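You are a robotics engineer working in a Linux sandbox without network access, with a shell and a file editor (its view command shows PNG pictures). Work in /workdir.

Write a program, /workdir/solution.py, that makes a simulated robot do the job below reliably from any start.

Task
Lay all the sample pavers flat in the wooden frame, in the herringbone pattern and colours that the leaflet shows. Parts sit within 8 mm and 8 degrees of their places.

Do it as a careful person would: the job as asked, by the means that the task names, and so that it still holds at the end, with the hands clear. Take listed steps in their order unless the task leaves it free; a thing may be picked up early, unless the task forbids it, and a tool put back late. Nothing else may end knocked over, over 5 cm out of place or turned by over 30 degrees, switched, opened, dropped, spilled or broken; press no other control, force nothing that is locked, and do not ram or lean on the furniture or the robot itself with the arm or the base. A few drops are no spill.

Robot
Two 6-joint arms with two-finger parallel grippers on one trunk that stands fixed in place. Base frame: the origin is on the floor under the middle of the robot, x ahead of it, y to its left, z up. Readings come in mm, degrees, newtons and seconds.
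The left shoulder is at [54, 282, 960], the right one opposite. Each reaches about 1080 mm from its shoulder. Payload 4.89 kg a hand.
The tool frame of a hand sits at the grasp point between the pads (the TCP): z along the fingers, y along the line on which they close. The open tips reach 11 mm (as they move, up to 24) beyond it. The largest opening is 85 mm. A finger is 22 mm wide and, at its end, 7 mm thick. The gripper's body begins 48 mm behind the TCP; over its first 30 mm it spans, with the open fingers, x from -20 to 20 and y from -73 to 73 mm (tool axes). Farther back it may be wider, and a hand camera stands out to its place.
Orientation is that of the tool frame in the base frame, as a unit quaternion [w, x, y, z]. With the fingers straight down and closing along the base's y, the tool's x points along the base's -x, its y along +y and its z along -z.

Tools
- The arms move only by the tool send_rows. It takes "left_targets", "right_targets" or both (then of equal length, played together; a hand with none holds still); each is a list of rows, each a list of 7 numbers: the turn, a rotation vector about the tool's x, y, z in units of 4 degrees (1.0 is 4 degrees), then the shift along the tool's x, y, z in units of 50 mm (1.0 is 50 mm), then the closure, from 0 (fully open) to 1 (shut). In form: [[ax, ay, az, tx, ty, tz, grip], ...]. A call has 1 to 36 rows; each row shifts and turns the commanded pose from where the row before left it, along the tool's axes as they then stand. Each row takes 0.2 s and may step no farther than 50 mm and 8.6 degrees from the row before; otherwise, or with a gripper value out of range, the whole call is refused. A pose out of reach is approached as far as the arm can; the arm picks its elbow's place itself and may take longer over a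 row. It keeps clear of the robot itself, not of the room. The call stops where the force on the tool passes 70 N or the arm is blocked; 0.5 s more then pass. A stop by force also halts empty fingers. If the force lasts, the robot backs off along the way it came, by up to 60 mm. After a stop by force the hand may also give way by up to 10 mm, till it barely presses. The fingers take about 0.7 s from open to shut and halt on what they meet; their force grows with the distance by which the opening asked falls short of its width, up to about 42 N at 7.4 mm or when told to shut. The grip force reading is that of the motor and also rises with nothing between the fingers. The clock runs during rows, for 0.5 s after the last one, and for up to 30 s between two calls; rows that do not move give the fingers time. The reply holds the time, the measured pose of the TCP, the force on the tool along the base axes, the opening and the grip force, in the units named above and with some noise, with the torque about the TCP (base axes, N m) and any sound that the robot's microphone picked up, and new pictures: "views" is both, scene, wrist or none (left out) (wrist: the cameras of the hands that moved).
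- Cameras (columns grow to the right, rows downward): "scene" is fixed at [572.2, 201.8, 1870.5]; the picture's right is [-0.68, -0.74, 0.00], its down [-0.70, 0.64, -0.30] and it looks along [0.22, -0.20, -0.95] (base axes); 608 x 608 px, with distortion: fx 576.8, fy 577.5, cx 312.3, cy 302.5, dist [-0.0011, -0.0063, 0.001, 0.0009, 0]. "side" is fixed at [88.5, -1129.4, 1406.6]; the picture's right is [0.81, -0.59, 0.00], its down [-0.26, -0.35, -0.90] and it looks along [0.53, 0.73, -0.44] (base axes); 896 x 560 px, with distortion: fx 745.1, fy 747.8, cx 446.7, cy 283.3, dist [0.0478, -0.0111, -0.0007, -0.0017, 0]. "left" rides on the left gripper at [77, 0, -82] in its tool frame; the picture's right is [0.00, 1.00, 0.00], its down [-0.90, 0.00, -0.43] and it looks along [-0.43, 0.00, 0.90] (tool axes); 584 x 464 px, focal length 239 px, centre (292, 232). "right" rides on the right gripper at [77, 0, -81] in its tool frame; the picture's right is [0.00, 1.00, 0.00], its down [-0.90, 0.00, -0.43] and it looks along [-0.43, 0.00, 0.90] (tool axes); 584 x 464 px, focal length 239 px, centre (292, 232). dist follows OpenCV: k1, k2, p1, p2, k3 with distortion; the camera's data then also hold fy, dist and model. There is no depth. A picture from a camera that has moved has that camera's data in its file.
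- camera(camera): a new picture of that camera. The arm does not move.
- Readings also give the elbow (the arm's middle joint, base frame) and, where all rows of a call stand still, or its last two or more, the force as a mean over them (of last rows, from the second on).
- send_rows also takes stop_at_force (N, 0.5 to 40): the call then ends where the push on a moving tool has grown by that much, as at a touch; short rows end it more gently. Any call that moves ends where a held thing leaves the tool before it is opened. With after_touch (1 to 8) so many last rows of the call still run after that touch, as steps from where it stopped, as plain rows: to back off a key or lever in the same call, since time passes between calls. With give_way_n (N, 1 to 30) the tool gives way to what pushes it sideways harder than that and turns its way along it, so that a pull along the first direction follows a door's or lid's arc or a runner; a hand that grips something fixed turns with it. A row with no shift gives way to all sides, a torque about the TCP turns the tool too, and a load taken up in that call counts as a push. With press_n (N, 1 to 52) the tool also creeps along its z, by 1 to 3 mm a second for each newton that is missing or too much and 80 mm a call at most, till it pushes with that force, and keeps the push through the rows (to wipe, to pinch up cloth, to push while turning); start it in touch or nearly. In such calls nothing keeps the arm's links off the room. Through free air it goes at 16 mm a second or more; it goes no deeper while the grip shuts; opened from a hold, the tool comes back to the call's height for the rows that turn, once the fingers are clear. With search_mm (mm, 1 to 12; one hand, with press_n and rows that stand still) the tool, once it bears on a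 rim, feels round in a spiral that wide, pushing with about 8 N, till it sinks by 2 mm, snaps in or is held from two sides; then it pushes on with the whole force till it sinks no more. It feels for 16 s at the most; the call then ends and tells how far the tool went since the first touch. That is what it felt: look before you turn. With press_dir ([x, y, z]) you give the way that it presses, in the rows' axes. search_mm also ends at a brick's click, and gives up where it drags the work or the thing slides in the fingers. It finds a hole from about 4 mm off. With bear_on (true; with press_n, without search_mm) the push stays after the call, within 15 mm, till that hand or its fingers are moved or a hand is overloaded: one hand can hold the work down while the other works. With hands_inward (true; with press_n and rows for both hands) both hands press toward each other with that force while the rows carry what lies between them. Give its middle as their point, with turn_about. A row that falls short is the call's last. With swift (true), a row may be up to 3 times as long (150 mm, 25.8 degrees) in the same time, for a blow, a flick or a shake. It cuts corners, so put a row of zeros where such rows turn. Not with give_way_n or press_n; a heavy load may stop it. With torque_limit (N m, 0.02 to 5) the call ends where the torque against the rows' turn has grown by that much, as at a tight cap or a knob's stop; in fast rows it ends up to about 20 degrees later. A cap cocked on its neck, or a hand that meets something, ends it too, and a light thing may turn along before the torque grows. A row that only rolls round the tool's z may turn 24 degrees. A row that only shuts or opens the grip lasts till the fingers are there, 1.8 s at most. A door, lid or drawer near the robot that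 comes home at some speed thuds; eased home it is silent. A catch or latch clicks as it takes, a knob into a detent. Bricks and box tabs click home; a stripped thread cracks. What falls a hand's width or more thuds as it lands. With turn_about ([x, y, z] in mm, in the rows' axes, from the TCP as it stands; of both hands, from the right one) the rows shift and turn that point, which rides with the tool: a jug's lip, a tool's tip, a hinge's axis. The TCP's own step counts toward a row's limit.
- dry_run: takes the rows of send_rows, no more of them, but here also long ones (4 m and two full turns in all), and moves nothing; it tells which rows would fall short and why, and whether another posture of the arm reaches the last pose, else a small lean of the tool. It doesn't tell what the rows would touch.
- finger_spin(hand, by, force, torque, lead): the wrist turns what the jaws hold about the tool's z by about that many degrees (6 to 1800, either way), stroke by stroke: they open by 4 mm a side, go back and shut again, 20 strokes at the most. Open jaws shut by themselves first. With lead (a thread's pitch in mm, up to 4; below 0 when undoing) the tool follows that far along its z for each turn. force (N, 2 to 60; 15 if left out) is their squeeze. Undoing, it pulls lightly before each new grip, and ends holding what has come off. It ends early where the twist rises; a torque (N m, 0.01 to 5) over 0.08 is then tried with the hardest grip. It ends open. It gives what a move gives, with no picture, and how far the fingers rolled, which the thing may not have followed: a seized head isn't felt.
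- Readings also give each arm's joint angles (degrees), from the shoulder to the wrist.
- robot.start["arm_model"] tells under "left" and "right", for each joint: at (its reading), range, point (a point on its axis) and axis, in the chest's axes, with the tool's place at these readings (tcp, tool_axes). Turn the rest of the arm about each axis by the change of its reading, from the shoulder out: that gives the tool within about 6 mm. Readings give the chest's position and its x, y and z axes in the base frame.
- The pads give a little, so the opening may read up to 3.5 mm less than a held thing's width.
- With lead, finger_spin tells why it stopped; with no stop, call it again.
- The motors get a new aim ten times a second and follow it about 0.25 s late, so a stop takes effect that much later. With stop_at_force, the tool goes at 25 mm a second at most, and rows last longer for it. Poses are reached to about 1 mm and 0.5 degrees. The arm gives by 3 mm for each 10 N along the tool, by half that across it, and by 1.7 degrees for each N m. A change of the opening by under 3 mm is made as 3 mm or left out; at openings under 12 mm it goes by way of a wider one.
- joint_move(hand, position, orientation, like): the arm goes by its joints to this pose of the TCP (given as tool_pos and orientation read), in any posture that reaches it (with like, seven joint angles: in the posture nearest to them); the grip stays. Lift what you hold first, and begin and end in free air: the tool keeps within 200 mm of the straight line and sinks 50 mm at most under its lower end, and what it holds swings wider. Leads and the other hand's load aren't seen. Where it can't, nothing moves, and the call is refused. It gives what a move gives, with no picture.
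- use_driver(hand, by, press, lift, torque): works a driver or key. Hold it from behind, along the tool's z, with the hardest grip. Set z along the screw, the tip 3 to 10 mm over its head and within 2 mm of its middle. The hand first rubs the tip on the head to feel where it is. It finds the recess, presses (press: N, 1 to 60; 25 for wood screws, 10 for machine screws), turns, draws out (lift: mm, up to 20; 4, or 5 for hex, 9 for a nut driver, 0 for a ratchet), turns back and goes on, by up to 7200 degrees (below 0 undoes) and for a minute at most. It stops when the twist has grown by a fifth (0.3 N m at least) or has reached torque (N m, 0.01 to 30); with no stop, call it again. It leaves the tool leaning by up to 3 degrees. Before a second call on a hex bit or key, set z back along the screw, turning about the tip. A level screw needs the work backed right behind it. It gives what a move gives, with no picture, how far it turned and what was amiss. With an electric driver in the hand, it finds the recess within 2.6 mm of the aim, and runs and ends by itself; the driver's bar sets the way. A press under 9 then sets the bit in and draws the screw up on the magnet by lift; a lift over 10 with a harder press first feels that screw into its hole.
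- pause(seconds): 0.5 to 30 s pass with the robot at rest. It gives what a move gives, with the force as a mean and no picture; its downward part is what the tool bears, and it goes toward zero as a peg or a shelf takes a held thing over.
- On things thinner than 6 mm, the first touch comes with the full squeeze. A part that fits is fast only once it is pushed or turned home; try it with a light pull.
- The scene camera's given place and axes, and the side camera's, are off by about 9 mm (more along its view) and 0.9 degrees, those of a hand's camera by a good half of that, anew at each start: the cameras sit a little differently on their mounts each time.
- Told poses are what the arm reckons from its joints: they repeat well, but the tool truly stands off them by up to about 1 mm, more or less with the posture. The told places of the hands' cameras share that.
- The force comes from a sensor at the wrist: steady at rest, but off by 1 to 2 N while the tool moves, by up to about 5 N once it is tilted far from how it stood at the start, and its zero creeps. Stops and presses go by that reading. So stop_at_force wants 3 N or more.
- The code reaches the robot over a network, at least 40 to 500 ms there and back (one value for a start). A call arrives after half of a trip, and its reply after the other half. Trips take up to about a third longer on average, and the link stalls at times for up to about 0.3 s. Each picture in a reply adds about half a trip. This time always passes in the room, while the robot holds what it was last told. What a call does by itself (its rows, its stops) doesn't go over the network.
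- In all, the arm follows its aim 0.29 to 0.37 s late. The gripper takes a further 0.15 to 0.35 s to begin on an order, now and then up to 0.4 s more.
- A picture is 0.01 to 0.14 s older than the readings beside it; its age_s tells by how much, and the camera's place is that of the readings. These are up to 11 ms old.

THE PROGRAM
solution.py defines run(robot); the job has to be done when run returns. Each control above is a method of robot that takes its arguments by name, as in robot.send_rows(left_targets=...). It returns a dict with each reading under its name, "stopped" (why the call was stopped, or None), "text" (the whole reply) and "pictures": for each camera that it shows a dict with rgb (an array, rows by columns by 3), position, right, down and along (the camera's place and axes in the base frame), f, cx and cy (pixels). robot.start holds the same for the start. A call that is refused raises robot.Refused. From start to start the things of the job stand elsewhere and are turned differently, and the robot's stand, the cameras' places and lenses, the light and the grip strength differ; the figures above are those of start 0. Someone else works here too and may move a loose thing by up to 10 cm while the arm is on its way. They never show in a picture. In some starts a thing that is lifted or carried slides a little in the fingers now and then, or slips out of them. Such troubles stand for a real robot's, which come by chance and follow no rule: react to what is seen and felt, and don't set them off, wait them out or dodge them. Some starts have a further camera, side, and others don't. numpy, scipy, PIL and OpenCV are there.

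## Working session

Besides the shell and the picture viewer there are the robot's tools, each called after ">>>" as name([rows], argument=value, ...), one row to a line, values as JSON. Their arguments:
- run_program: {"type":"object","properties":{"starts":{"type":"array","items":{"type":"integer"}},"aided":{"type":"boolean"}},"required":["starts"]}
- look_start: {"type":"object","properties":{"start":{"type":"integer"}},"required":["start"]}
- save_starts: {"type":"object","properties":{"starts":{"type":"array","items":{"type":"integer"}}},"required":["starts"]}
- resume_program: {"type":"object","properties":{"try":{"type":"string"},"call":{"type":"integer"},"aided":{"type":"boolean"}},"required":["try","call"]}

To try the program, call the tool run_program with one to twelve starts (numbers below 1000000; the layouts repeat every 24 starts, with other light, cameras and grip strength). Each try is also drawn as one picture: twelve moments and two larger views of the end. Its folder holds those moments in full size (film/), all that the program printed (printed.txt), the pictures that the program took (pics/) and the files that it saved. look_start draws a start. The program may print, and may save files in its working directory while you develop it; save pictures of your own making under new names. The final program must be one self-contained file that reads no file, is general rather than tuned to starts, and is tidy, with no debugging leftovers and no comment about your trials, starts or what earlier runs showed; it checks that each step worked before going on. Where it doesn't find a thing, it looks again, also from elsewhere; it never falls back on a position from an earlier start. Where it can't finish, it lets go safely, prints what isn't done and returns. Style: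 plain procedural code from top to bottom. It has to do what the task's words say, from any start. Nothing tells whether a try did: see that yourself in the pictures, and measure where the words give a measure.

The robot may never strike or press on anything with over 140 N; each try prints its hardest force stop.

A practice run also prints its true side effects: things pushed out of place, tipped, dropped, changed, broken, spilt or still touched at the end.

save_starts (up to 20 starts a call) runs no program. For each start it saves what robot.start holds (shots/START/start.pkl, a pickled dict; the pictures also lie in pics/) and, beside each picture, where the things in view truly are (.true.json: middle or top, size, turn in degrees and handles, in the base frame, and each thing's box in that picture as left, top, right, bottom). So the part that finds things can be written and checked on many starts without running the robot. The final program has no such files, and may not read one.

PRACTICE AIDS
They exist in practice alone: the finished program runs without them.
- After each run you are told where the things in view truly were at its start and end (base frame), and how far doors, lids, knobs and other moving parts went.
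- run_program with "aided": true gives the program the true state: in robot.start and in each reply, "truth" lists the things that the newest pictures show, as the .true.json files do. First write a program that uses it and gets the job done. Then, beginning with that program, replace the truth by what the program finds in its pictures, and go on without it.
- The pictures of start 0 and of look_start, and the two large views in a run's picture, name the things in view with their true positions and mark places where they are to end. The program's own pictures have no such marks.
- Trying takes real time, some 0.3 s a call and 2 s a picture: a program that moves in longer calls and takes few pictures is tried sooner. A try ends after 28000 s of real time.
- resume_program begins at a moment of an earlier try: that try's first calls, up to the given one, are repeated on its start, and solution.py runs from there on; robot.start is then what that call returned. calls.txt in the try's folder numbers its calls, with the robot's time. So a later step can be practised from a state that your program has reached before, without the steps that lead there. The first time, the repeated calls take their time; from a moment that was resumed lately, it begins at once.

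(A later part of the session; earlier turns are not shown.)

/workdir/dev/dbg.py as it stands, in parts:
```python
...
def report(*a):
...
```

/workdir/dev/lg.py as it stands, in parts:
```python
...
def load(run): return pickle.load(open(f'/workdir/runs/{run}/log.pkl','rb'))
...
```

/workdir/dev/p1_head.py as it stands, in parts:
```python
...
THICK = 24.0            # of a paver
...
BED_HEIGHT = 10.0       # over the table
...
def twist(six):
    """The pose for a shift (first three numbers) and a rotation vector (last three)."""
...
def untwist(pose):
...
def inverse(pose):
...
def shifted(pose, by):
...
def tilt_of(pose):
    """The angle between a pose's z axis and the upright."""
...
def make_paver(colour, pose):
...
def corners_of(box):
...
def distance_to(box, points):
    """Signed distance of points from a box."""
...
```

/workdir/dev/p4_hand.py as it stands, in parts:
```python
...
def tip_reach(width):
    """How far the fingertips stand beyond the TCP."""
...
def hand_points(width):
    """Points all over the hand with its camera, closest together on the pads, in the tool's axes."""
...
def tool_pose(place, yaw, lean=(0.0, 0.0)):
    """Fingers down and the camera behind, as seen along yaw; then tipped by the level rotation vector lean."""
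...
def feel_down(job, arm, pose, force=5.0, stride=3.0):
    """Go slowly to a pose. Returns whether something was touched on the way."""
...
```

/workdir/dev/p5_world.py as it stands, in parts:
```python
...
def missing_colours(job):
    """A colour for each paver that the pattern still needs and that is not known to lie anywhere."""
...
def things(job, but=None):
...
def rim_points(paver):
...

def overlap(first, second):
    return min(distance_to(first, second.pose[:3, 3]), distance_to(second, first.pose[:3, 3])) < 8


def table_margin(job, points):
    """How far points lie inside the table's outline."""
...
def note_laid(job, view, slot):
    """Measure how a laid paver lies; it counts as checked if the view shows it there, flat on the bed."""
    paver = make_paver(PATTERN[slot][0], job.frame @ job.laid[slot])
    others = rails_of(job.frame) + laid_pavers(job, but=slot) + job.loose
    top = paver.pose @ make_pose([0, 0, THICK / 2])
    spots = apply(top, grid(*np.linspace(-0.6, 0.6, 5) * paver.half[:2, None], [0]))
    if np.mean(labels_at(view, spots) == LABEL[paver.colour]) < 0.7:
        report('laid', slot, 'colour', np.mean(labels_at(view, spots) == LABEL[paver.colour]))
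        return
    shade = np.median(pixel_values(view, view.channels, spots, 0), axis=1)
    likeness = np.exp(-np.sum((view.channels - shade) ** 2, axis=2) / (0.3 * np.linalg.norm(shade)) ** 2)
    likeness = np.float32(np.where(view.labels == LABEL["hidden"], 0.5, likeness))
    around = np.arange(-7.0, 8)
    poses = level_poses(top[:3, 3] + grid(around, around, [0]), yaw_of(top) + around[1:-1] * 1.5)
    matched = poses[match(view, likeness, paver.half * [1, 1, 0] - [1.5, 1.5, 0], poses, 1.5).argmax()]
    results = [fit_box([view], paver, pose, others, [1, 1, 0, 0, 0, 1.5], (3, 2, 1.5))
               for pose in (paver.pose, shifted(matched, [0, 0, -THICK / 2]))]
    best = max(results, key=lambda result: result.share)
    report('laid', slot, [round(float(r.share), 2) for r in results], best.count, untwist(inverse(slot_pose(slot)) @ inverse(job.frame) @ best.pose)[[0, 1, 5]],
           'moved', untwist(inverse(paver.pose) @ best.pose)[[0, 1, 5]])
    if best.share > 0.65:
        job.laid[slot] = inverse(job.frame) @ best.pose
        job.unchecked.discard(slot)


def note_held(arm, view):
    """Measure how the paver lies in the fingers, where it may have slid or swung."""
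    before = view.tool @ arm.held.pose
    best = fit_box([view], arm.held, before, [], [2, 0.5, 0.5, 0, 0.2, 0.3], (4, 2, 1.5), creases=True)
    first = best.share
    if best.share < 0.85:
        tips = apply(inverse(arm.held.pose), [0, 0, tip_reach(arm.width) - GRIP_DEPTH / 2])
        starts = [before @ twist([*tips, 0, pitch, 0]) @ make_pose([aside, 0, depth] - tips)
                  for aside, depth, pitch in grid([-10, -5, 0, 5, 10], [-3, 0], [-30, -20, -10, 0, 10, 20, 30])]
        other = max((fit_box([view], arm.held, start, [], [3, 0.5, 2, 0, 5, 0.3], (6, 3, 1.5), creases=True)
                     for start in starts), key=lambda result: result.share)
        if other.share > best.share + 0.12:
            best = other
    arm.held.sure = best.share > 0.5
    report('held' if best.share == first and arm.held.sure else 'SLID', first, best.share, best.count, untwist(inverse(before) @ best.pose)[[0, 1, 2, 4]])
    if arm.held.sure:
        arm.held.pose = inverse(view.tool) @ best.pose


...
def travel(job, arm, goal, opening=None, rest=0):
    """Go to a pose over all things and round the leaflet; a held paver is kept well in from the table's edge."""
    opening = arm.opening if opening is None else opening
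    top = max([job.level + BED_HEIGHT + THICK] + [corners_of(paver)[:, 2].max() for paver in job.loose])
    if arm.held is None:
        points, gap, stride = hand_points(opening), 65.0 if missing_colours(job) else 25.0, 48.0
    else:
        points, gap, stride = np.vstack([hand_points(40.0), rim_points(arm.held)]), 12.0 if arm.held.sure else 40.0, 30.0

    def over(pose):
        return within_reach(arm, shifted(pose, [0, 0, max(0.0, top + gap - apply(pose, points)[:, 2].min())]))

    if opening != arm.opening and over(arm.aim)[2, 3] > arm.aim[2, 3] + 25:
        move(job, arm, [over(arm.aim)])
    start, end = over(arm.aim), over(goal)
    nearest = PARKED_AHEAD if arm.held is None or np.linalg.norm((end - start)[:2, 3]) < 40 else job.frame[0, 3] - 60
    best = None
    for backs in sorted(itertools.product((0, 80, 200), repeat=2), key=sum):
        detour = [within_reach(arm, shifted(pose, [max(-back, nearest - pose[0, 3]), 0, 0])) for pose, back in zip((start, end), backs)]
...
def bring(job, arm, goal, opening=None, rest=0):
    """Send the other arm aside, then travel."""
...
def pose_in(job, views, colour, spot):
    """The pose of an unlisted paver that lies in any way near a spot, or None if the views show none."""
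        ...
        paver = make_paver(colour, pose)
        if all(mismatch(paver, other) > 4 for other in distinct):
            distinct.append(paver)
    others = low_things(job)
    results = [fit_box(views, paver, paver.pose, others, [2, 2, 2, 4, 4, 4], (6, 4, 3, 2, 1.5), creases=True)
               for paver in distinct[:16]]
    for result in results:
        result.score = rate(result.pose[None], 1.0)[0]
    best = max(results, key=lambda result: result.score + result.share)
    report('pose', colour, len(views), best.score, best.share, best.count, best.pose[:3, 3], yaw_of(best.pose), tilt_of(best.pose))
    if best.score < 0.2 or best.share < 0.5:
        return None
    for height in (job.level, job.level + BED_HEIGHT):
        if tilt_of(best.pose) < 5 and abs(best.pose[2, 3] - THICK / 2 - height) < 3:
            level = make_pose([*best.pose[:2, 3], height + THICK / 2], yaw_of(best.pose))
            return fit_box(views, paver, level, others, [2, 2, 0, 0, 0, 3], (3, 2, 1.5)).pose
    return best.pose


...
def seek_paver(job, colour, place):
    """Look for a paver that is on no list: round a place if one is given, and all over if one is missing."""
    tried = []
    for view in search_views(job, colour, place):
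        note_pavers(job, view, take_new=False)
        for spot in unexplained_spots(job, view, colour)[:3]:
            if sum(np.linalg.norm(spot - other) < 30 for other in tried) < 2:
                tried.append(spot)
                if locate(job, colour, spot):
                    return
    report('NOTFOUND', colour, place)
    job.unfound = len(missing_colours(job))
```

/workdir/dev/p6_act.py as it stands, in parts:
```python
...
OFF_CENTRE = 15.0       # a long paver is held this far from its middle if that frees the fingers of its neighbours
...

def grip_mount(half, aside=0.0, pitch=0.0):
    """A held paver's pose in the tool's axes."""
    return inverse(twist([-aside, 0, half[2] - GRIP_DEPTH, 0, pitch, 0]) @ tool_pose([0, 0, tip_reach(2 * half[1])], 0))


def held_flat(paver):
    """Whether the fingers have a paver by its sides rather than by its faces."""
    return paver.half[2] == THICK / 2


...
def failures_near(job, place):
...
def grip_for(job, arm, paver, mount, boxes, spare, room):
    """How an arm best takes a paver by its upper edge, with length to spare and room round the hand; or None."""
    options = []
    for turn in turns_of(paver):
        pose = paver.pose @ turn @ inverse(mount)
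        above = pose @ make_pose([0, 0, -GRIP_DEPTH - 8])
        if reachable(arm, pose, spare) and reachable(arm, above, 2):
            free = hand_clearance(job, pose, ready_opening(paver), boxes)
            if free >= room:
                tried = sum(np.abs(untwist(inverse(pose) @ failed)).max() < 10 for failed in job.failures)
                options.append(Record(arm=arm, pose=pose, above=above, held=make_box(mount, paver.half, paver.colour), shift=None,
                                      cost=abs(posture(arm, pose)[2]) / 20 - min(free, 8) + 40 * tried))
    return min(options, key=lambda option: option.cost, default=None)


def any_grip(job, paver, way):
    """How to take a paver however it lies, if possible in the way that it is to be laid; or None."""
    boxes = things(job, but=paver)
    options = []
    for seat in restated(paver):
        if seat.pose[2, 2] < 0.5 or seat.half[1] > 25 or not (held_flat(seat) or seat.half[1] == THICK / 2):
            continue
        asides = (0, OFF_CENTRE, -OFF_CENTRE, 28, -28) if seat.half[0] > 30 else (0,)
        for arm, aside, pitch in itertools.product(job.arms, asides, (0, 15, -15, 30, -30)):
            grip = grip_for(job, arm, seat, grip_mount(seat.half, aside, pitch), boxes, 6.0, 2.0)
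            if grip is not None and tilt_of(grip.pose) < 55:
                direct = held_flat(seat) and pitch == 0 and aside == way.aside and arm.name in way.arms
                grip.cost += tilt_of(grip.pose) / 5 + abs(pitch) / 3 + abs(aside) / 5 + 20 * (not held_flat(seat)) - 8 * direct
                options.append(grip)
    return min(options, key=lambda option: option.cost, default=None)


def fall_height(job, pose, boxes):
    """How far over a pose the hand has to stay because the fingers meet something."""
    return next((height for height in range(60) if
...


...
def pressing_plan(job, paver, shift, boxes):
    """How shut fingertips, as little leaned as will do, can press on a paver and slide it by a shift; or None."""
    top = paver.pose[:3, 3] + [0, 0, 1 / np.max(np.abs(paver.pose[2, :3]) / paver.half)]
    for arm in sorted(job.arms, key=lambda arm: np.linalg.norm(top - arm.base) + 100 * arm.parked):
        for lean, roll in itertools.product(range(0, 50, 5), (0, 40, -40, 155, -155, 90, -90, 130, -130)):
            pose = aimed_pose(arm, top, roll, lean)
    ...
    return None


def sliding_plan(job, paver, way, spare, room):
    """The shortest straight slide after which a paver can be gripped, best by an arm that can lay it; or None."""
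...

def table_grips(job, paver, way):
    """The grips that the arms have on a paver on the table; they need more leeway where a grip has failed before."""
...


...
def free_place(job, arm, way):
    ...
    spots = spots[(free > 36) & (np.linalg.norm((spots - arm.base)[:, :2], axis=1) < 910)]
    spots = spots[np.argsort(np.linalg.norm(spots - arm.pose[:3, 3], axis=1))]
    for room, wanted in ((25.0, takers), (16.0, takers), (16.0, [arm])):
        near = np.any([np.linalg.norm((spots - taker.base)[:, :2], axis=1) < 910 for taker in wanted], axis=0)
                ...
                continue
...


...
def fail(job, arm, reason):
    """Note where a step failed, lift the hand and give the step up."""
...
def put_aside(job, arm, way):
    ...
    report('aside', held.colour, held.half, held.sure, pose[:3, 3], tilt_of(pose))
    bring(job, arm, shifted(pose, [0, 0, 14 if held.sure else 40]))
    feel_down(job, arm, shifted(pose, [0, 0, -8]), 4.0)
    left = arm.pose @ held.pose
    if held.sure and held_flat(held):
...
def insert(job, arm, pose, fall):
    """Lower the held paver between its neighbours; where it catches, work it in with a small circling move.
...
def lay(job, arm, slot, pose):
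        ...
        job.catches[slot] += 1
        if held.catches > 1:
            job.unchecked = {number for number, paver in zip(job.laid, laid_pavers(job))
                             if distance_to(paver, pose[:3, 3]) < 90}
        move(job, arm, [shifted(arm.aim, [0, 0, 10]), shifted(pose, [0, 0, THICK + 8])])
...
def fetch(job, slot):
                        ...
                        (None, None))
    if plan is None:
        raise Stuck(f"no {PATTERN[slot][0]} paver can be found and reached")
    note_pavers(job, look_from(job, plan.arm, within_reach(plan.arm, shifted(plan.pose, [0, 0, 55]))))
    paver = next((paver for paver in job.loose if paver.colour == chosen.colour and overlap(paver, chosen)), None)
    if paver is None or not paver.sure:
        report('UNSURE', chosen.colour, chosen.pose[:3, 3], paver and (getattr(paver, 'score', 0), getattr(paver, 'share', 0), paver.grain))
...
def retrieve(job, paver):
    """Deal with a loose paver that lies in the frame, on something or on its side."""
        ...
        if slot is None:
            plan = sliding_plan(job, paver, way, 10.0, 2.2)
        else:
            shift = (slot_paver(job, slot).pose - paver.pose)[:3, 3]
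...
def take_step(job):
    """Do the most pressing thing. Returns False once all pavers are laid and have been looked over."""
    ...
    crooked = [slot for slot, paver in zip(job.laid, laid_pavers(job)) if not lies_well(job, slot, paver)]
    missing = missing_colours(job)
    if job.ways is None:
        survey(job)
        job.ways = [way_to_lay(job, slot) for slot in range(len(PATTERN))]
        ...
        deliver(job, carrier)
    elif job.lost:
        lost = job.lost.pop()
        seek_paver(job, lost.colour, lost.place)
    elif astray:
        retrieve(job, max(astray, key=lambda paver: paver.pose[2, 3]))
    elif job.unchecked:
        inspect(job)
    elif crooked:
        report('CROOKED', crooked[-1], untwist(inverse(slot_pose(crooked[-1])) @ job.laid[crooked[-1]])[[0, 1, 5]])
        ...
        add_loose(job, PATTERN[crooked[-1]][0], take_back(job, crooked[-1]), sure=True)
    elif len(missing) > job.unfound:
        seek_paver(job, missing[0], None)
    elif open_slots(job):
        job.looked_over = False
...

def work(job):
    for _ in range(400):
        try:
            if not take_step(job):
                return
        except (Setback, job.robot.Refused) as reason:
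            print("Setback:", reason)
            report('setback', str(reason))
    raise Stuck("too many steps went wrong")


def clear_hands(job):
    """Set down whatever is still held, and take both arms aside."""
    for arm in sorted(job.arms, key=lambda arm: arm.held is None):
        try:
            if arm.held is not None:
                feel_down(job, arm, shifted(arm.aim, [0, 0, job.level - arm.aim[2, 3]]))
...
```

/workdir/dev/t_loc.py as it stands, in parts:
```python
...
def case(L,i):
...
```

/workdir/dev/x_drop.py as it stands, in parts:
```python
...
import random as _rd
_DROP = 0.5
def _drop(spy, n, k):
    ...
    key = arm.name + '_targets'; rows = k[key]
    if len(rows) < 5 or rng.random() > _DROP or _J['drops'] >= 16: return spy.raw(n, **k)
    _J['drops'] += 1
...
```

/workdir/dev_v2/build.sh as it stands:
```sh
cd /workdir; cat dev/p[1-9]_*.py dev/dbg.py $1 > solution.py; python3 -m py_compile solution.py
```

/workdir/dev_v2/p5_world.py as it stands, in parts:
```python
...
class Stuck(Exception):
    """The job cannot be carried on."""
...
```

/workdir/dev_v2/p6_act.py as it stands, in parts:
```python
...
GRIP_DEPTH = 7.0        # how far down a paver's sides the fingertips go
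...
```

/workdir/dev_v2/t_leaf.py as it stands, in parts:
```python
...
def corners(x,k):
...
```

View /workdir/v/a.png

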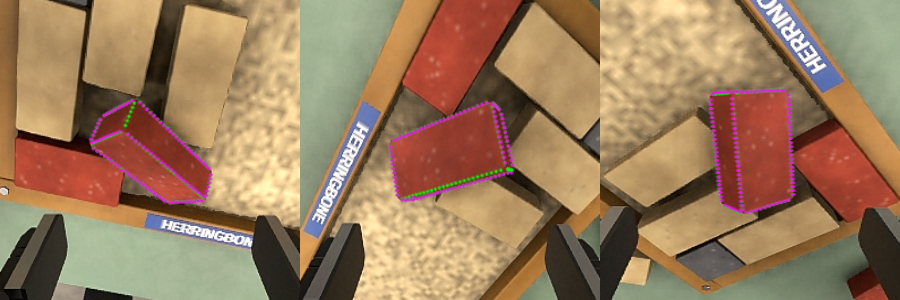

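```bash
cd /workdir/dev; cat > ed.py <<'E'
def sub(path, old, new, count=1):
    path='/workdir/dev/'+path
    s=open(path).read(); assert old in s, (path, old); open(path,'w').write(s.replace(old,new,count))
def between(path, a, b, new):
    path='/workdir/dev/'+path
    s=open(path).read(); i=s.index(a); j=s.index(b,i) if b else len(s); open(path,'w').write(s[:i]+new+s[j:])
E
python3 - <<'E'
from ed import *
p='p6_act.py'
between(p,'def grip_mount','def held_flat','''def grip_mount(half, aside=0.0, pitch=0.0, depth=GRIP_DEPTH):
    """A held paver's pose in the tool's axes."""
    return inverse(twist([-aside, 0, half[2] - depth, 0, pitch, 0]) @ tool_pose([0, 0, tip_reach(2 * half[1])], 0))


''')
sub(p,'- min(free, 8) + 40 * tried','- min(free, 8) + 15 * (free < 2) + 40 * tried')
between(p,'        asides = (0, OFF','def fall_height','''        asides = (0, OFF_CENTRE, -OFF_CENTRE, 26, -26, 33, -33) if seat.half[0] > 30 else (0, 10, -10)
        for arm, aside, pitch, depth in itertools.product(job.arms, asides, (0, 15, -15, 30, -30), (GRIP_DEPTH, 5.0)):
            grip = grip_for(job, arm, seat, grip_mount(seat.half, aside, pitch, depth), boxes, 6.0, 0.5)
            if grip is not None and tilt_of(grip.pose) < 60:
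                direct = held_flat(seat) and pitch == 0 and aside == way.aside and arm.name in way.arms
                grip.cost += tilt_of(grip.pose) / 5 + abs(pitch) / 3 + abs(aside) / 5 + 4 * (GRIP_DEPTH - depth) \\
                    + 20 * (not held_flat(seat)) - 8 * direct
                options.append(grip)
    return min(options, key=lambda option: option.cost, default=None)


''')
sub(p,'''    top = paver.pose[:3, 3] + [0, 0, 1 / np.max(np.abs(paver.pose[2, :3]) / paver.half)]
''','''    corners = corners_of(paver)
    top = np.array([*corners[corners[:, 2] > corners[:, 2].max() - 8, :2].mean(0), corners[:, 2].max()])
''')
sub(p,'''def table_grips(''','''def loosening_plan(job, paver):
    """How to slide a wedged paver a little way toward where there is most room; or None."""
    boxes = things(job, but=paver)
    rim = rim_points(paver) + [0, 0, 4]
    angles = np.radians(np.arange(0, 360, 30))
    shifts = 25 * np.stack([np.cos(angles), np.sin(angles), 0 * angles], 1)

    def hindrance(shift):
        beside = np.min([distance_to(box, rim + shift) for box in boxes if box.colour != "sand"], axis=0)
        return np.maximum(5 - beside, 0).mean() + 0.1 * max(0, 60 - table_margin(job, rim + shift).min())

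    shifts = np.roll(sorted(shifts, key=hindrance), -failures_near(job, paver.pose[:3, 3]), axis=0)
    return next(filter(None, (pressing_plan(job, paver, shift, boxes) for shift in shifts)), None)


def table_grips(''')
sub(p,'''    spots = spots[np.argsort(np.linalg.norm(spots - arm.pose[:3, 3], axis=1))]
''','''    spots = spots[[failures_near(job, spot) == 0 for spot in spots]]
    spots = spots[np.argsort(np.linalg.norm(spots - arm.pose[:3, 3], axis=1) - 5 * np.minimum(table_margin(job, spots), 130))]
''')
sub(p,'''    bring(job, arm, shifted(pose, [0, 0, 14 if held.sure else 40]))
    feel_down(job, arm, shifted(pose, [0, 0, -8]), 4.0)
''','''    bring(job, arm, shifted(pose, [0, 0, THICK + 16]))
    feel_down(job, arm, shifted(pose, [0, 0, -8]), 4.0)
    if held.sure and arm.pose[2, 3] > pose[2, 3] + 12:
        job.unfound = 0
        fail(job, arm, "something lies where a paver was to be put aside")
''')
sub(p,'''        if held.catches > 1:
            job.unchecked =''','''        if held.catches > 1:
            job.unfound = 0
            job.unchecked =''')
sub(p,'''            plan = sliding_plan(job, paver, way, 10.0, 2.2)
''','''            plan = sliding_plan(job, paver, way, 10.0, 2.2) if on_bed else None
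''')
sub(p,'''        if plan is None:
            raise Stuck(f"a {paver.colour} paver lies''','''        if plan is None:
            plan = loosening_plan(job, paver)
            job.failures.append(paver.pose)
        if plan is None:
            raise Stuck(f"a {paver.colour} paver lies''')
sub(p,'''    elif job.lost:
        lost = job.lost.pop()
        seek_paver(job, lost.colour, lost.place)
    elif astray:
        retrieve(job, max(astray, key=lambda paver: paver.pose[2, 3]))
''','''    elif job.lost:
        lost = job.lost.pop()
        seek_paver(job, lost.colour, lost.place)
    elif len(missing) > job.unfound:
        seek_paver(job, missing[job.unfound], None)
    elif astray:
        retrieve(job, max(astray, key=lambda paver: paver.pose[2, 3]))
''')
sub(p,'''    elif len(missing) > job.unfound:
        seek_paver(job, missing[0], None)
    elif open_slots''','''    elif open_slots''')
sub(p,'''    missing = missing_colours(job)
    if job.ways''','''    missing = missing_colours(job)
    job.unfound = min(job.unfound, len(missing))
    if job.ways''')
between(p,'def work(job)','def clear_hands','''def work(job):
    setbacks = 0
    for _ in range(300):
        try:
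            if not take_step(job):
                return
        except (Setback, job.robot.Refused) as reason:
            print("Setback:", reason)
            report('setback', str(reason))
            setbacks += 1
            if setbacks == 40:
                break
    raise Stuck("too many steps went wrong")


''')
p='p5_world.py'
sub(p,'''    job.unfound = len(missing_colours(job))''','''    job.unfound += colour in missing_colours(job)''')
sub(p,'if best.share > 0.65:\n        job.laid','if best.share > 0.55:\n        job.laid')
sub(p,'if other.share > best.share + 0.12:\n','if other.share > best.share + 0.12 and (best.share < 0.5 or np.abs(untwist(inverse(best.pose) @ other.pose)).max() > 2):\n')
sub(p,'result.score + result.share)','result.score + 2 * result.share)')
sub(p,'if best.score < 0.2 or best.share < 0.5:','if best.share < 0.5 or best.score + best.share < 0.85:')
between(p,'    top = max([job.level + BED','    def over','''    top = max([job.level + BED_HEIGHT + THICK] + [corners_of(paver)[:, 2].max() for paver in job.loose])
    top += 40 * bool(missing_colours(job))
    if arm.held is None:
        points, gap, stride = hand_points(opening), 25.0, 48.0
    else:
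        points, gap, stride = np.vstack([hand_points(40.0), rim_points(arm.held)]), 12.0 if arm.held.sure else 40.0, 30.0

''')
E
sed -i 's/print("Setback:", reason)/print("Setback:", reason) if 0 else None/' p6_act.py; sed -i "s/_J\['drops'\] >= 16/_J['drops'] >= 14/; s/_DROP = 0.5/_DROP = 0.4/" x_drop.py; sh build.sh dev/x_drop.py; cd ..; python3 - <<'E'
import sys; sys.path.insert(0,'/workdir/dev')
from t_loc import *
import time
L=load('009_start1'); i=next(i for i,e in enumerate(L) if e['n']==660)
job,views,colour,spot=case(L,i); pose=pose_in(job,views,colour,spot); paver=make_paver(colour,pose)
t=time.time(); g=any_grip(job,paver,job.ways[4]); print(time.time()-t, g and (g.cost,g.held.pose.round(1)))
print(loosening_plan(job,paver).shift)
E
```

```text
[0] pose red 3 0.92 0.9 378 [761.6, 17.0, 779.4] 57.6 38.07
0.5812785625457764 (28.477641587857143, array([[ -1.,  -0.,  -0., -26.],
       [  0.,   1.,   0.,   0.],
       [ -0.,  -0.,  -1.,  27.],
       [  0.,   0.,   0.,   1.]]))
[ -0. -25.   0.]
```

>>> run_program(starts=[1,3,5,6], aided=true)

```text
start 1: the program ran to its end; ended at 1152 s after 611 calls; force stops 0; side effects: none; picture: runs/010_start1/film.png
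truly, at the start (base frame, mm): grey half paver middle [768.0, 428.0, 752.0], turned 140.0 degrees; beige paver middle [653.0, -265.0, 752.0], turned -154.0 degrees; beige paver middle [942.0, 53.0, 752.0], turned 129.0 degrees; grey half paver middle [908.0, 286.0, 752.0], turned -20.0 degrees; red paver middle [977.0, -557.0, 752.0], turned -157.0 degrees; red paver middle [663.0, 190.0, 752.0], turned -17.0 degrees; red paver middle [769.0, 252.0, 752.0], turned -74.0 degrees; red paver middle [688.0, -384.0, 752.0], turned -113.0 degrees; grey half paver middle [975.0, -345.0, 752.0], turned 54.0 degrees; beige paver middle [1021.0, -247.0, 752.0], turned 19.0 degrees; beige paver middle [874.0, 200.0, 752.0], turned -176.0 degrees; beige paver middle [948.0, -154.0, 752.0], turned -93.0 degrees; grey half paver middle [622.0, 324.0, 752.0], turned -89.0 degrees; grey half paver middle [745.0, 354.0, 752.0], turned 57.0 degrees; red paver middle [635.0, 77.0, 752.0], turned 144.0 degrees; red paver middle [633.0, -111.0, 752.0], turned 78.0 degrees
truly, at the end (base frame, mm): grey half paver middle [733.0, -155.0, 762.0], turned 90.0 degrees; beige paver middle [837.0, 54.0, 762.0], turned 180.0 degrees; beige paver middle [797.0, -71.0, 762.0], turned -179.0 degrees; grey half paver middle [857.0, 95.0, 762.0], turned 0.0 degrees; red paver middle [775.0, -134.0, 762.0], turned -90.0 degrees; red paver middle [774.0, 32.0, 762.0], turned 90.0 degrees; red paver middle [816.0, -8.0, 762.0], turned 90.0 degrees; red paver middle [858.0, -52.0, 762.0], turned -90.0 degrees; grey half paver middle [857.0, -196.0, 762.0], turned 0.0 degrees; beige paver middle [753.0, -30.0, 762.0], turned 0.0 degrees; beige paver middle [795.0, 95.0, 762.0], turned -180.0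 degrees; beige paver middle [754.0, -196.0, 762.0], turned -180.0 degrees; grey half paver middle [732.0, 12.0, 762.0], turned -90.0 degrees; grey half paver middle [858.0, 11.0, 762.0], turned 0.0 degrees; red paver middle [816.0, -175.0, 762.0], turned -90.0 degrees; red paver middle [733.0, 75.0, 762.0], turned -90.0 degrees
All pavers are laid.
real 922 cpu 78 robot 1152

start 3: the program ran to its end; ended at 1420 s after 725 calls; force stops 0; side effects: none; picture: runs/010_start3/film.png
truly, at the start (base frame, mm): grey half paver middle [808.0, 376.0, 752.0], turned 18.0 degrees; beige paver middle [620.0, -359.0, 752.0], turned -99.0 degrees; beige paver middle [881.0, 261.0, 752.0], turned -36.0 degrees; grey half paver middle [696.0, 295.0, 752.0], turned 55.0 degrees; red paver middle [844.0, -358.0, 752.0], turned 163.0 degrees; red paver middle [631.0, -1.0, 752.0], turned -110.0 degrees; red paver middle [830.0, 138.0, 752.0], turned 8.0 degrees; red paver middle [882.0, -454.0, 752.0], turned 6.0 degrees; grey half paver middle [973.0, -409.0, 752.0], turned -90.0 degrees; beige paver middle [904.0, -590.0, 752.0], turned -53.0 degrees; beige paver middle [723.0, 406.0, 752.0], turned -16.0 degrees; beige paver middle [798.0, -576.0, 752.0], turned 81.0 degrees; grey half paver middle [789.0, 241.0, 752.0], turned -12.0 degrees; grey half paver middle [969.0, 306.0, 752.0], turned -96.0 degrees; red paver middle [691.0, 175.0, 752.0], turned 2.0 degrees; red paver middle [639.0, -161.0, 752.0], turned 118.0 degrees
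truly, at the end (base frame, mm): 
Not done: too many steps went wrong; 1 of 19 pavers are not laid.
real 1161 cpu 94 robot 1420

start 5: the program ran to its end; ended at 1549 s after 635 calls; force stops 0; side effects: none; picture: runs/010_start5/film.png
truly, at the start (base frame, mm): grey half paver middle [836.0, 341.0, 752.0], turned 83.0 degrees; beige paver middle [653.0, -483.0, 752.0], turned -55.0 degrees; beige paver middle [661.0, 318.0, 752.0], turned 59.0 degrees; grey half paver middle [759.0, 305.0, 752.0], turned -128.0 degrees; red paver middle [910.0, -407.0, 752.0], turned 37.0 degrees; red paver middle [674.0, 203.0, 752.0], turned -58.0 degrees; red paver middle [804.0, 184.0, 752.0], turned -4.0 degrees; red paver middle [745.0, -296.0, 752.0], turned -4.0 degrees; grey half paver middle [824.0, -564.0, 752.0], turned -80.0 degrees; beige paver middle [943.0, -283.0, 752.0], turned 88.0 degrees; beige paver middle [646.0, 64.0, 752.0], turned 127.0 degrees; beige paver middle [748.0, -360.0, 752.0], turned -4.0 degrees; grey half paver middle [649.0, 444.0, 752.0], turned 62.0 degrees; grey half paver middle [1026.0, 383.0, 752.0], turned 146.0 degrees; red paver middle [1002.0, 261.0, 752.0], turned 27.0 degrees; red paver middle [631.0, -213.0, 752.0], turned -97.0 degrees
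truly, at the end (base frame, mm): grey half paver middle [857.0, 11.0, 762.0], turned 180.0 degrees; beige paver middle [754.0, -197.0, 762.0], turned 0.0 degrees; beige paver middle [795.0, -71.0, 762.0], turned 1.0 degrees; grey half paver middle [858.0, 95.0, 762.0], turned -91.0 degrees; red paver middle [817.0, -175.0, 762.0], turned -90.0 degrees; red paver middle [857.0, -52.0, 762.0], turned -90.0 degrees; red paver middle [774.0, 33.0, 762.0], turned 90.0 degrees; red paver middle [816.0, -9.0, 762.0], turned 91.0 degrees; grey half paver middle [858.0, -155.0, 762.0], turned -1.0 degrees; beige paver middle [796.0, 96.0, 762.0], turned 0.0 degrees; beige paver middle [837.0, 53.0, 762.0], turned 180.0 degrees; beige paver middle [837.0, -112.0, 762.0], turned 0.0 degrees; grey half paver middle [734.0, 12.0, 762.0], turned 90.0 degrees; grey half paver middle [734.0, -156.0, 762.0], turned -90.0 degrees; red paver middle [774.0, -134.0, 762.0], turned 91.0 degrees; red paver middle [732.0, 74.0, 762.0], turned 90.0 degrees
All pavers are laid.
real 1140 cpu 91 robot 1548

start 6: the program ran to its end; ended at 1451 s after 621 calls; force stops 0; side effects: none; picture: runs/010_start6/film.png
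truly, at the start (base frame, mm): grey half paver middle [715.0, 263.0, 752.0], turned 109.0 degrees; beige paver middle [731.0, -218.0, 752.0], turned 84.0 degrees; beige paver middle [901.0, 284.0, 752.0], turned 158.0 degrees; grey half paver middle [825.0, 422.0, 752.0], turned 165.0 degrees; red paver middle [927.0, -201.0, 752.0], turned -81.0 degrees; red paver middle [638.0, 252.0, 752.0], turned 63.0 degrees; red paver middle [746.0, 480.0, 752.0], turned -76.0 degrees; red paver middle [830.0, -275.0, 752.0], turned 153.0 degrees; grey half paver middle [947.0, -71.0, 752.0], turned -167.0 degrees; beige paver middle [1001.0, -247.0, 752.0], turned -83.0 degrees; beige paver middle [963.0, 485.0, 752.0], turned 72.0 degrees; beige paver middle [980.0, -393.0, 752.0], turned -78.0 degrees; grey half paver middle [678.0, 353.0, 752.0], turned 90.0 degrees; grey half paver middle [643.0, 485.0, 752.0], turned -43.0 degrees; red paver middle [790.0, 326.0, 752.0], turned -70.0 degrees; red paver middle [705.0, -436.0, 752.0], turned 133.0 degrees
truly, at the end (base frame, mm): 
All pavers are laid.
real 1074 cpu 88 robot 1450
```

```bash
cd /workdir; ls runs | tail -20; wc -l dev/p*.py; cat dev/build.sh; tail -c 6000 runs/010_start3/log.txt
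```

```text
003_start0
004_start0
005_start0
006_start0
007_start0
008_start1
008_start2
008_start3
008_start4
009_start1
009_start2
010_start1
010_start3
010_start5
010_start6
  174 dev/p1_head.py
  118 dev/p2_see.py
  219 dev/p3_fit.py
  153 dev/p4_hand.py
  551 dev/p5_world.py
  568 dev/p6_act.py
 1783 total
cd /workdir; cat dev/p[1-9]_*.py dev/dbg.py $1 > solution.py; python3 -m py_compile solution.py
.3, 751.4] 31.78 1.0 1.0 None
[563] held 1.0 1.0 90 [-0.16, 0.15, -0.18, -0.18]
[565] held 0.97 0.97 91 [-0.0, 0.08, 0.44, -0.35]
[565] frame 0.97 217 [-0.24, 0.01, -0.23, 0.05] [(0.95, 39), (1.0, 40), (0.0, 0), (0.95, 138)]
[567] down 0.05 0 [0.36, -0.56] [-0.7, -0.3, 2.4] 39.9
[567] release 15 0 [0.77, 0.47, 0.1, -0.06] [-0.7, -0.3, 2.4]
[571] frame 0.98 208 [0.01, -0.08, -0.06, 0.0] [(0.75, 44), (1.0, 36), (0.0, 0), (1.0, 128)]
[571] laid 15 [0.97, 0.96] 90 [0.61, 0.39, 0.01] moved [-0.15, -0.08, 0.07]
[574] plan 16 left red [689.8, 175.0, 751.4] 2.6 0.99 1.0 [-3.47, -19.7, 0.0]
[577] press 0.25 [-3.47, -19.7, 0.0] [0.9, 2.4, 4.9]
[581] plan 16 right red [688.0, 160.0, 751.4] 2.63 1.0 0.99 None
[586] held 1.0 1.0 92 [0.16, 0.05, -0.34, -0.03]
[588] held 0.97 0.97 92 [-0.18, 0.02, 0.04, -0.07]
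[588] frame 0.87 225 [-0.08, 0.06, 0.1, -0.04] [(0.82, 38), (0.91, 33), (0.0, 0), (0.87, 154)]
[590] down 5.9 6 [1.26, 0.36] [-0.8, -0.4, 2.6] 39.9
[591] release 16 6 [-0.39, 1.08, 6.1, -0.01] [-0.8, -0.2, 0.5]
[595] press 0.25 [0.0, 0.0, 0.0] [-0.9, -0.5, 3.0]
[598] frame 0.83 220 [-0.04, -0.02, -0.12, -0.01] [(0.85, 34), (0.93, 42), (0.0, 0), (0.81, 144)]
[598] laid 16 [1.0, 0.98] 92 [-0.63, 0.61, -0.14] moved [-0.24, -0.47, -0.13]
[600] plan 17 right beige [720.4, -320.3, 751.4] 159.94 0.93 1.0 [-6.43, -7.66, 0.0]
[603] press 0.25 [-6.43, -7.66, 0.0] [0.7, 2.1, 6.9]
[606] plan 17 right beige [716.5, -326.1, 751.4] 160.59 0.97 1.0 None
[611] held 1.0 1.0 90 [-0.24, 0.09, 0.46, -0.09]
[613] DROP beige 18 25
[613] setback a paver slipped out of the fingers
[615] spots beige [(4224, [757.0, -259.0]), (914, [690.0, -101.0]), (994, [873.0, 81.0])]
[621] pose beige 3 0.93 0.82 361 [751.3, -256.5, 781.2] -155.44 4.87
[621] retrieve beige None ('right', [40.75, 20.0, 12.0], [-15.0, 27.0], 0.0, 4.87)
[626] held 0.8 0.8 92 [-1.0, 0.3, 0.76, -0.44]
[628] held 0.9 0.9 92 [-0.01, -0.05, 0.43, -0.76]
[628] frame 0.94 177 [-0.22, -0.29, -0.12, 0.01] [(0.99, 141), (0.36, 11), (0.0, 0), (0.92, 25)]
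[630] down 1.32 1 [-0.02, 0.27] [-1.0, -0.2, 2.0] 39.9
[630] release 17 1 [0.16, -0.27, 1.41, -0.15] [-1.0, -0.2, 2.0]
[634] frame 0.96 202 [0.12, -0.11, 0.04, 0.03] [(0.99, 144), (1.0, 2), (0.0, 0), (0.86, 56)]
[634] laid 17 [0.98, 0.98] 90 [1.4, -0.61, -0.35] moved [1.24, -0.35, -0.21]
[636] plan 18 right grey [682.7, 225.5, 751.4] 52.27 1.0 0.94 None
[641] SLID 0.76 0.88 34 [-2.32, -0.18, 2.82, -33.51]
[641] aside grey [20.0, 20.0, 12.0] True [702.1, 204.1, 770.6] 33.51
[644] setback something lies where a paver was to be put aside
[644] aside grey [20.0, 20.0, 12.0] True [702.1, 144.1, 770.6] 33.51
[647] setback something lies where a paver was to be put aside
[647] aside grey [20.0, 20.0, 12.0] True [750.1, 132.1, 770.6] 33.51
[650] setback something lies where a paver was to be put aside
[650] aside grey [20.0, 20.0, 12.0] True [666.1, 228.1, 770.6] 33.51
[653] setback something lies where a paver was to be put aside
[653] aside grey [20.0, 20.0, 12.0] True [654.1, 168.1, 770.6] 33.51
[656] setback something lies where a paver was to be put aside
[656] aside grey [20.0, 20.0, 12.0] True [663.9, 112.2, 770.6] 33.51
[659] setback something lies where a paver was to be put aside
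[659] aside grey [20.0, 20.0, 12.0] True [655.9, 62.1, 770.6] 33.51
[662] setback something lies where a paver was to be put aside
[662] aside grey [20.0, 20.0, 12.0] True [655.9, 14.1, 770.6] 33.51
[665] setback something lies where a paver was to be put aside
[665] aside grey [20.0, 20.0, 12.0] True [727.9, -333.9, 770.6] 33.51
[668] setback something lies where a paver was to be put aside
[668] aside grey [20.0, 20.0, 12.0] True [787.9, -333.9, 770.6] 33.51
[671] setback something lies where a paver was to be put aside
[671] aside grey [20.0, 20.0, 12.0] True [834.1, -347.9, 770.6] 33.51
[674] setback something lies where a paver was to be put aside
[674] aside grey [20.0, 20.0, 12.0] True [834.1, -407.9, 770.6] 33.51
[677] setback something lies where a paver was to be put aside
[677] aside grey [20.0, 20.0, 12.0] True [834.1, -467.9, 770.6] 33.51
[680] setback something lies where a paver was to be put aside
[680] aside grey [20.0, 20.0, 12.0] True [834.1, -527.9, 770.6] 33.51
[683] setback something lies where a paver was to be put aside
[683] aside grey [20.0, 20.0, 12.0] True [834.1, -587.9, 770.6] 33.51
[686] setback something lies where a paver was to be put aside
[686] aside grey [20.0, 20.0, 12.0] True [834.1, -647.9, 770.6] 33.51
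[689] setback something lies where a paver was to be put aside
[689] aside grey [20.0, 20.0, 12.0] True [798.1, -635.9, 770.6] 33.51
[692] setback something lies where a paver was to be put aside
[692] aside grey [20.0, 20.0, 12.0] True [787.9, -597.9, 770.6] 33.51
[695] setback something lies where a paver was to be put aside
[695] aside grey [20.0, 20.0, 12.0] True [799.9, -549.9, 770.6] 33.51
[698] setback something lies where a paver was to be put aside
[698] aside grey [20.0, 20.0, 12.0] True [763.9, -549.9, 770.6] 33.51
[701] setback something lies where a paver was to be put aside
[701] aside grey [20.0, 20.0, 12.0] True [739.9, -573.9, 770.6] 33.51
[704] setback something lies where a paver was to be put aside
[704] aside grey [20.0, 20.0, 12.0] True [751.9, -621.9, 770.6] 33.51
[707] setback something lies where a paver was to be put aside
[707] aside grey [20.0, 20.0, 12.0] True [763.9, -669.9, 770.6] 33.51
[710] setback something lies where a paver was to be put aside
[710] aside grey [20.0, 20.0, 12.0] True [727.9, -669.9, 770.6] 33.51
[713] setback something lies where a paver was to be put aside
[713] aside grey [20.0, 20.0, 12.0] True [715.9, -621.9, 770.6] 33.51
[716] setback something lies where a paver was to be put aside
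[716] aside grey [20.0, 20.0, 12.0] True [715.9, -537.9, 770.6] 33.51
[719] setback something lies where a paver was to be put aside
[719] aside grey [20.0, 20.0, 12.0] True [727.9, -489.9, 770.6] 33.51
[722] setback something lies where a paver was to be put aside
```

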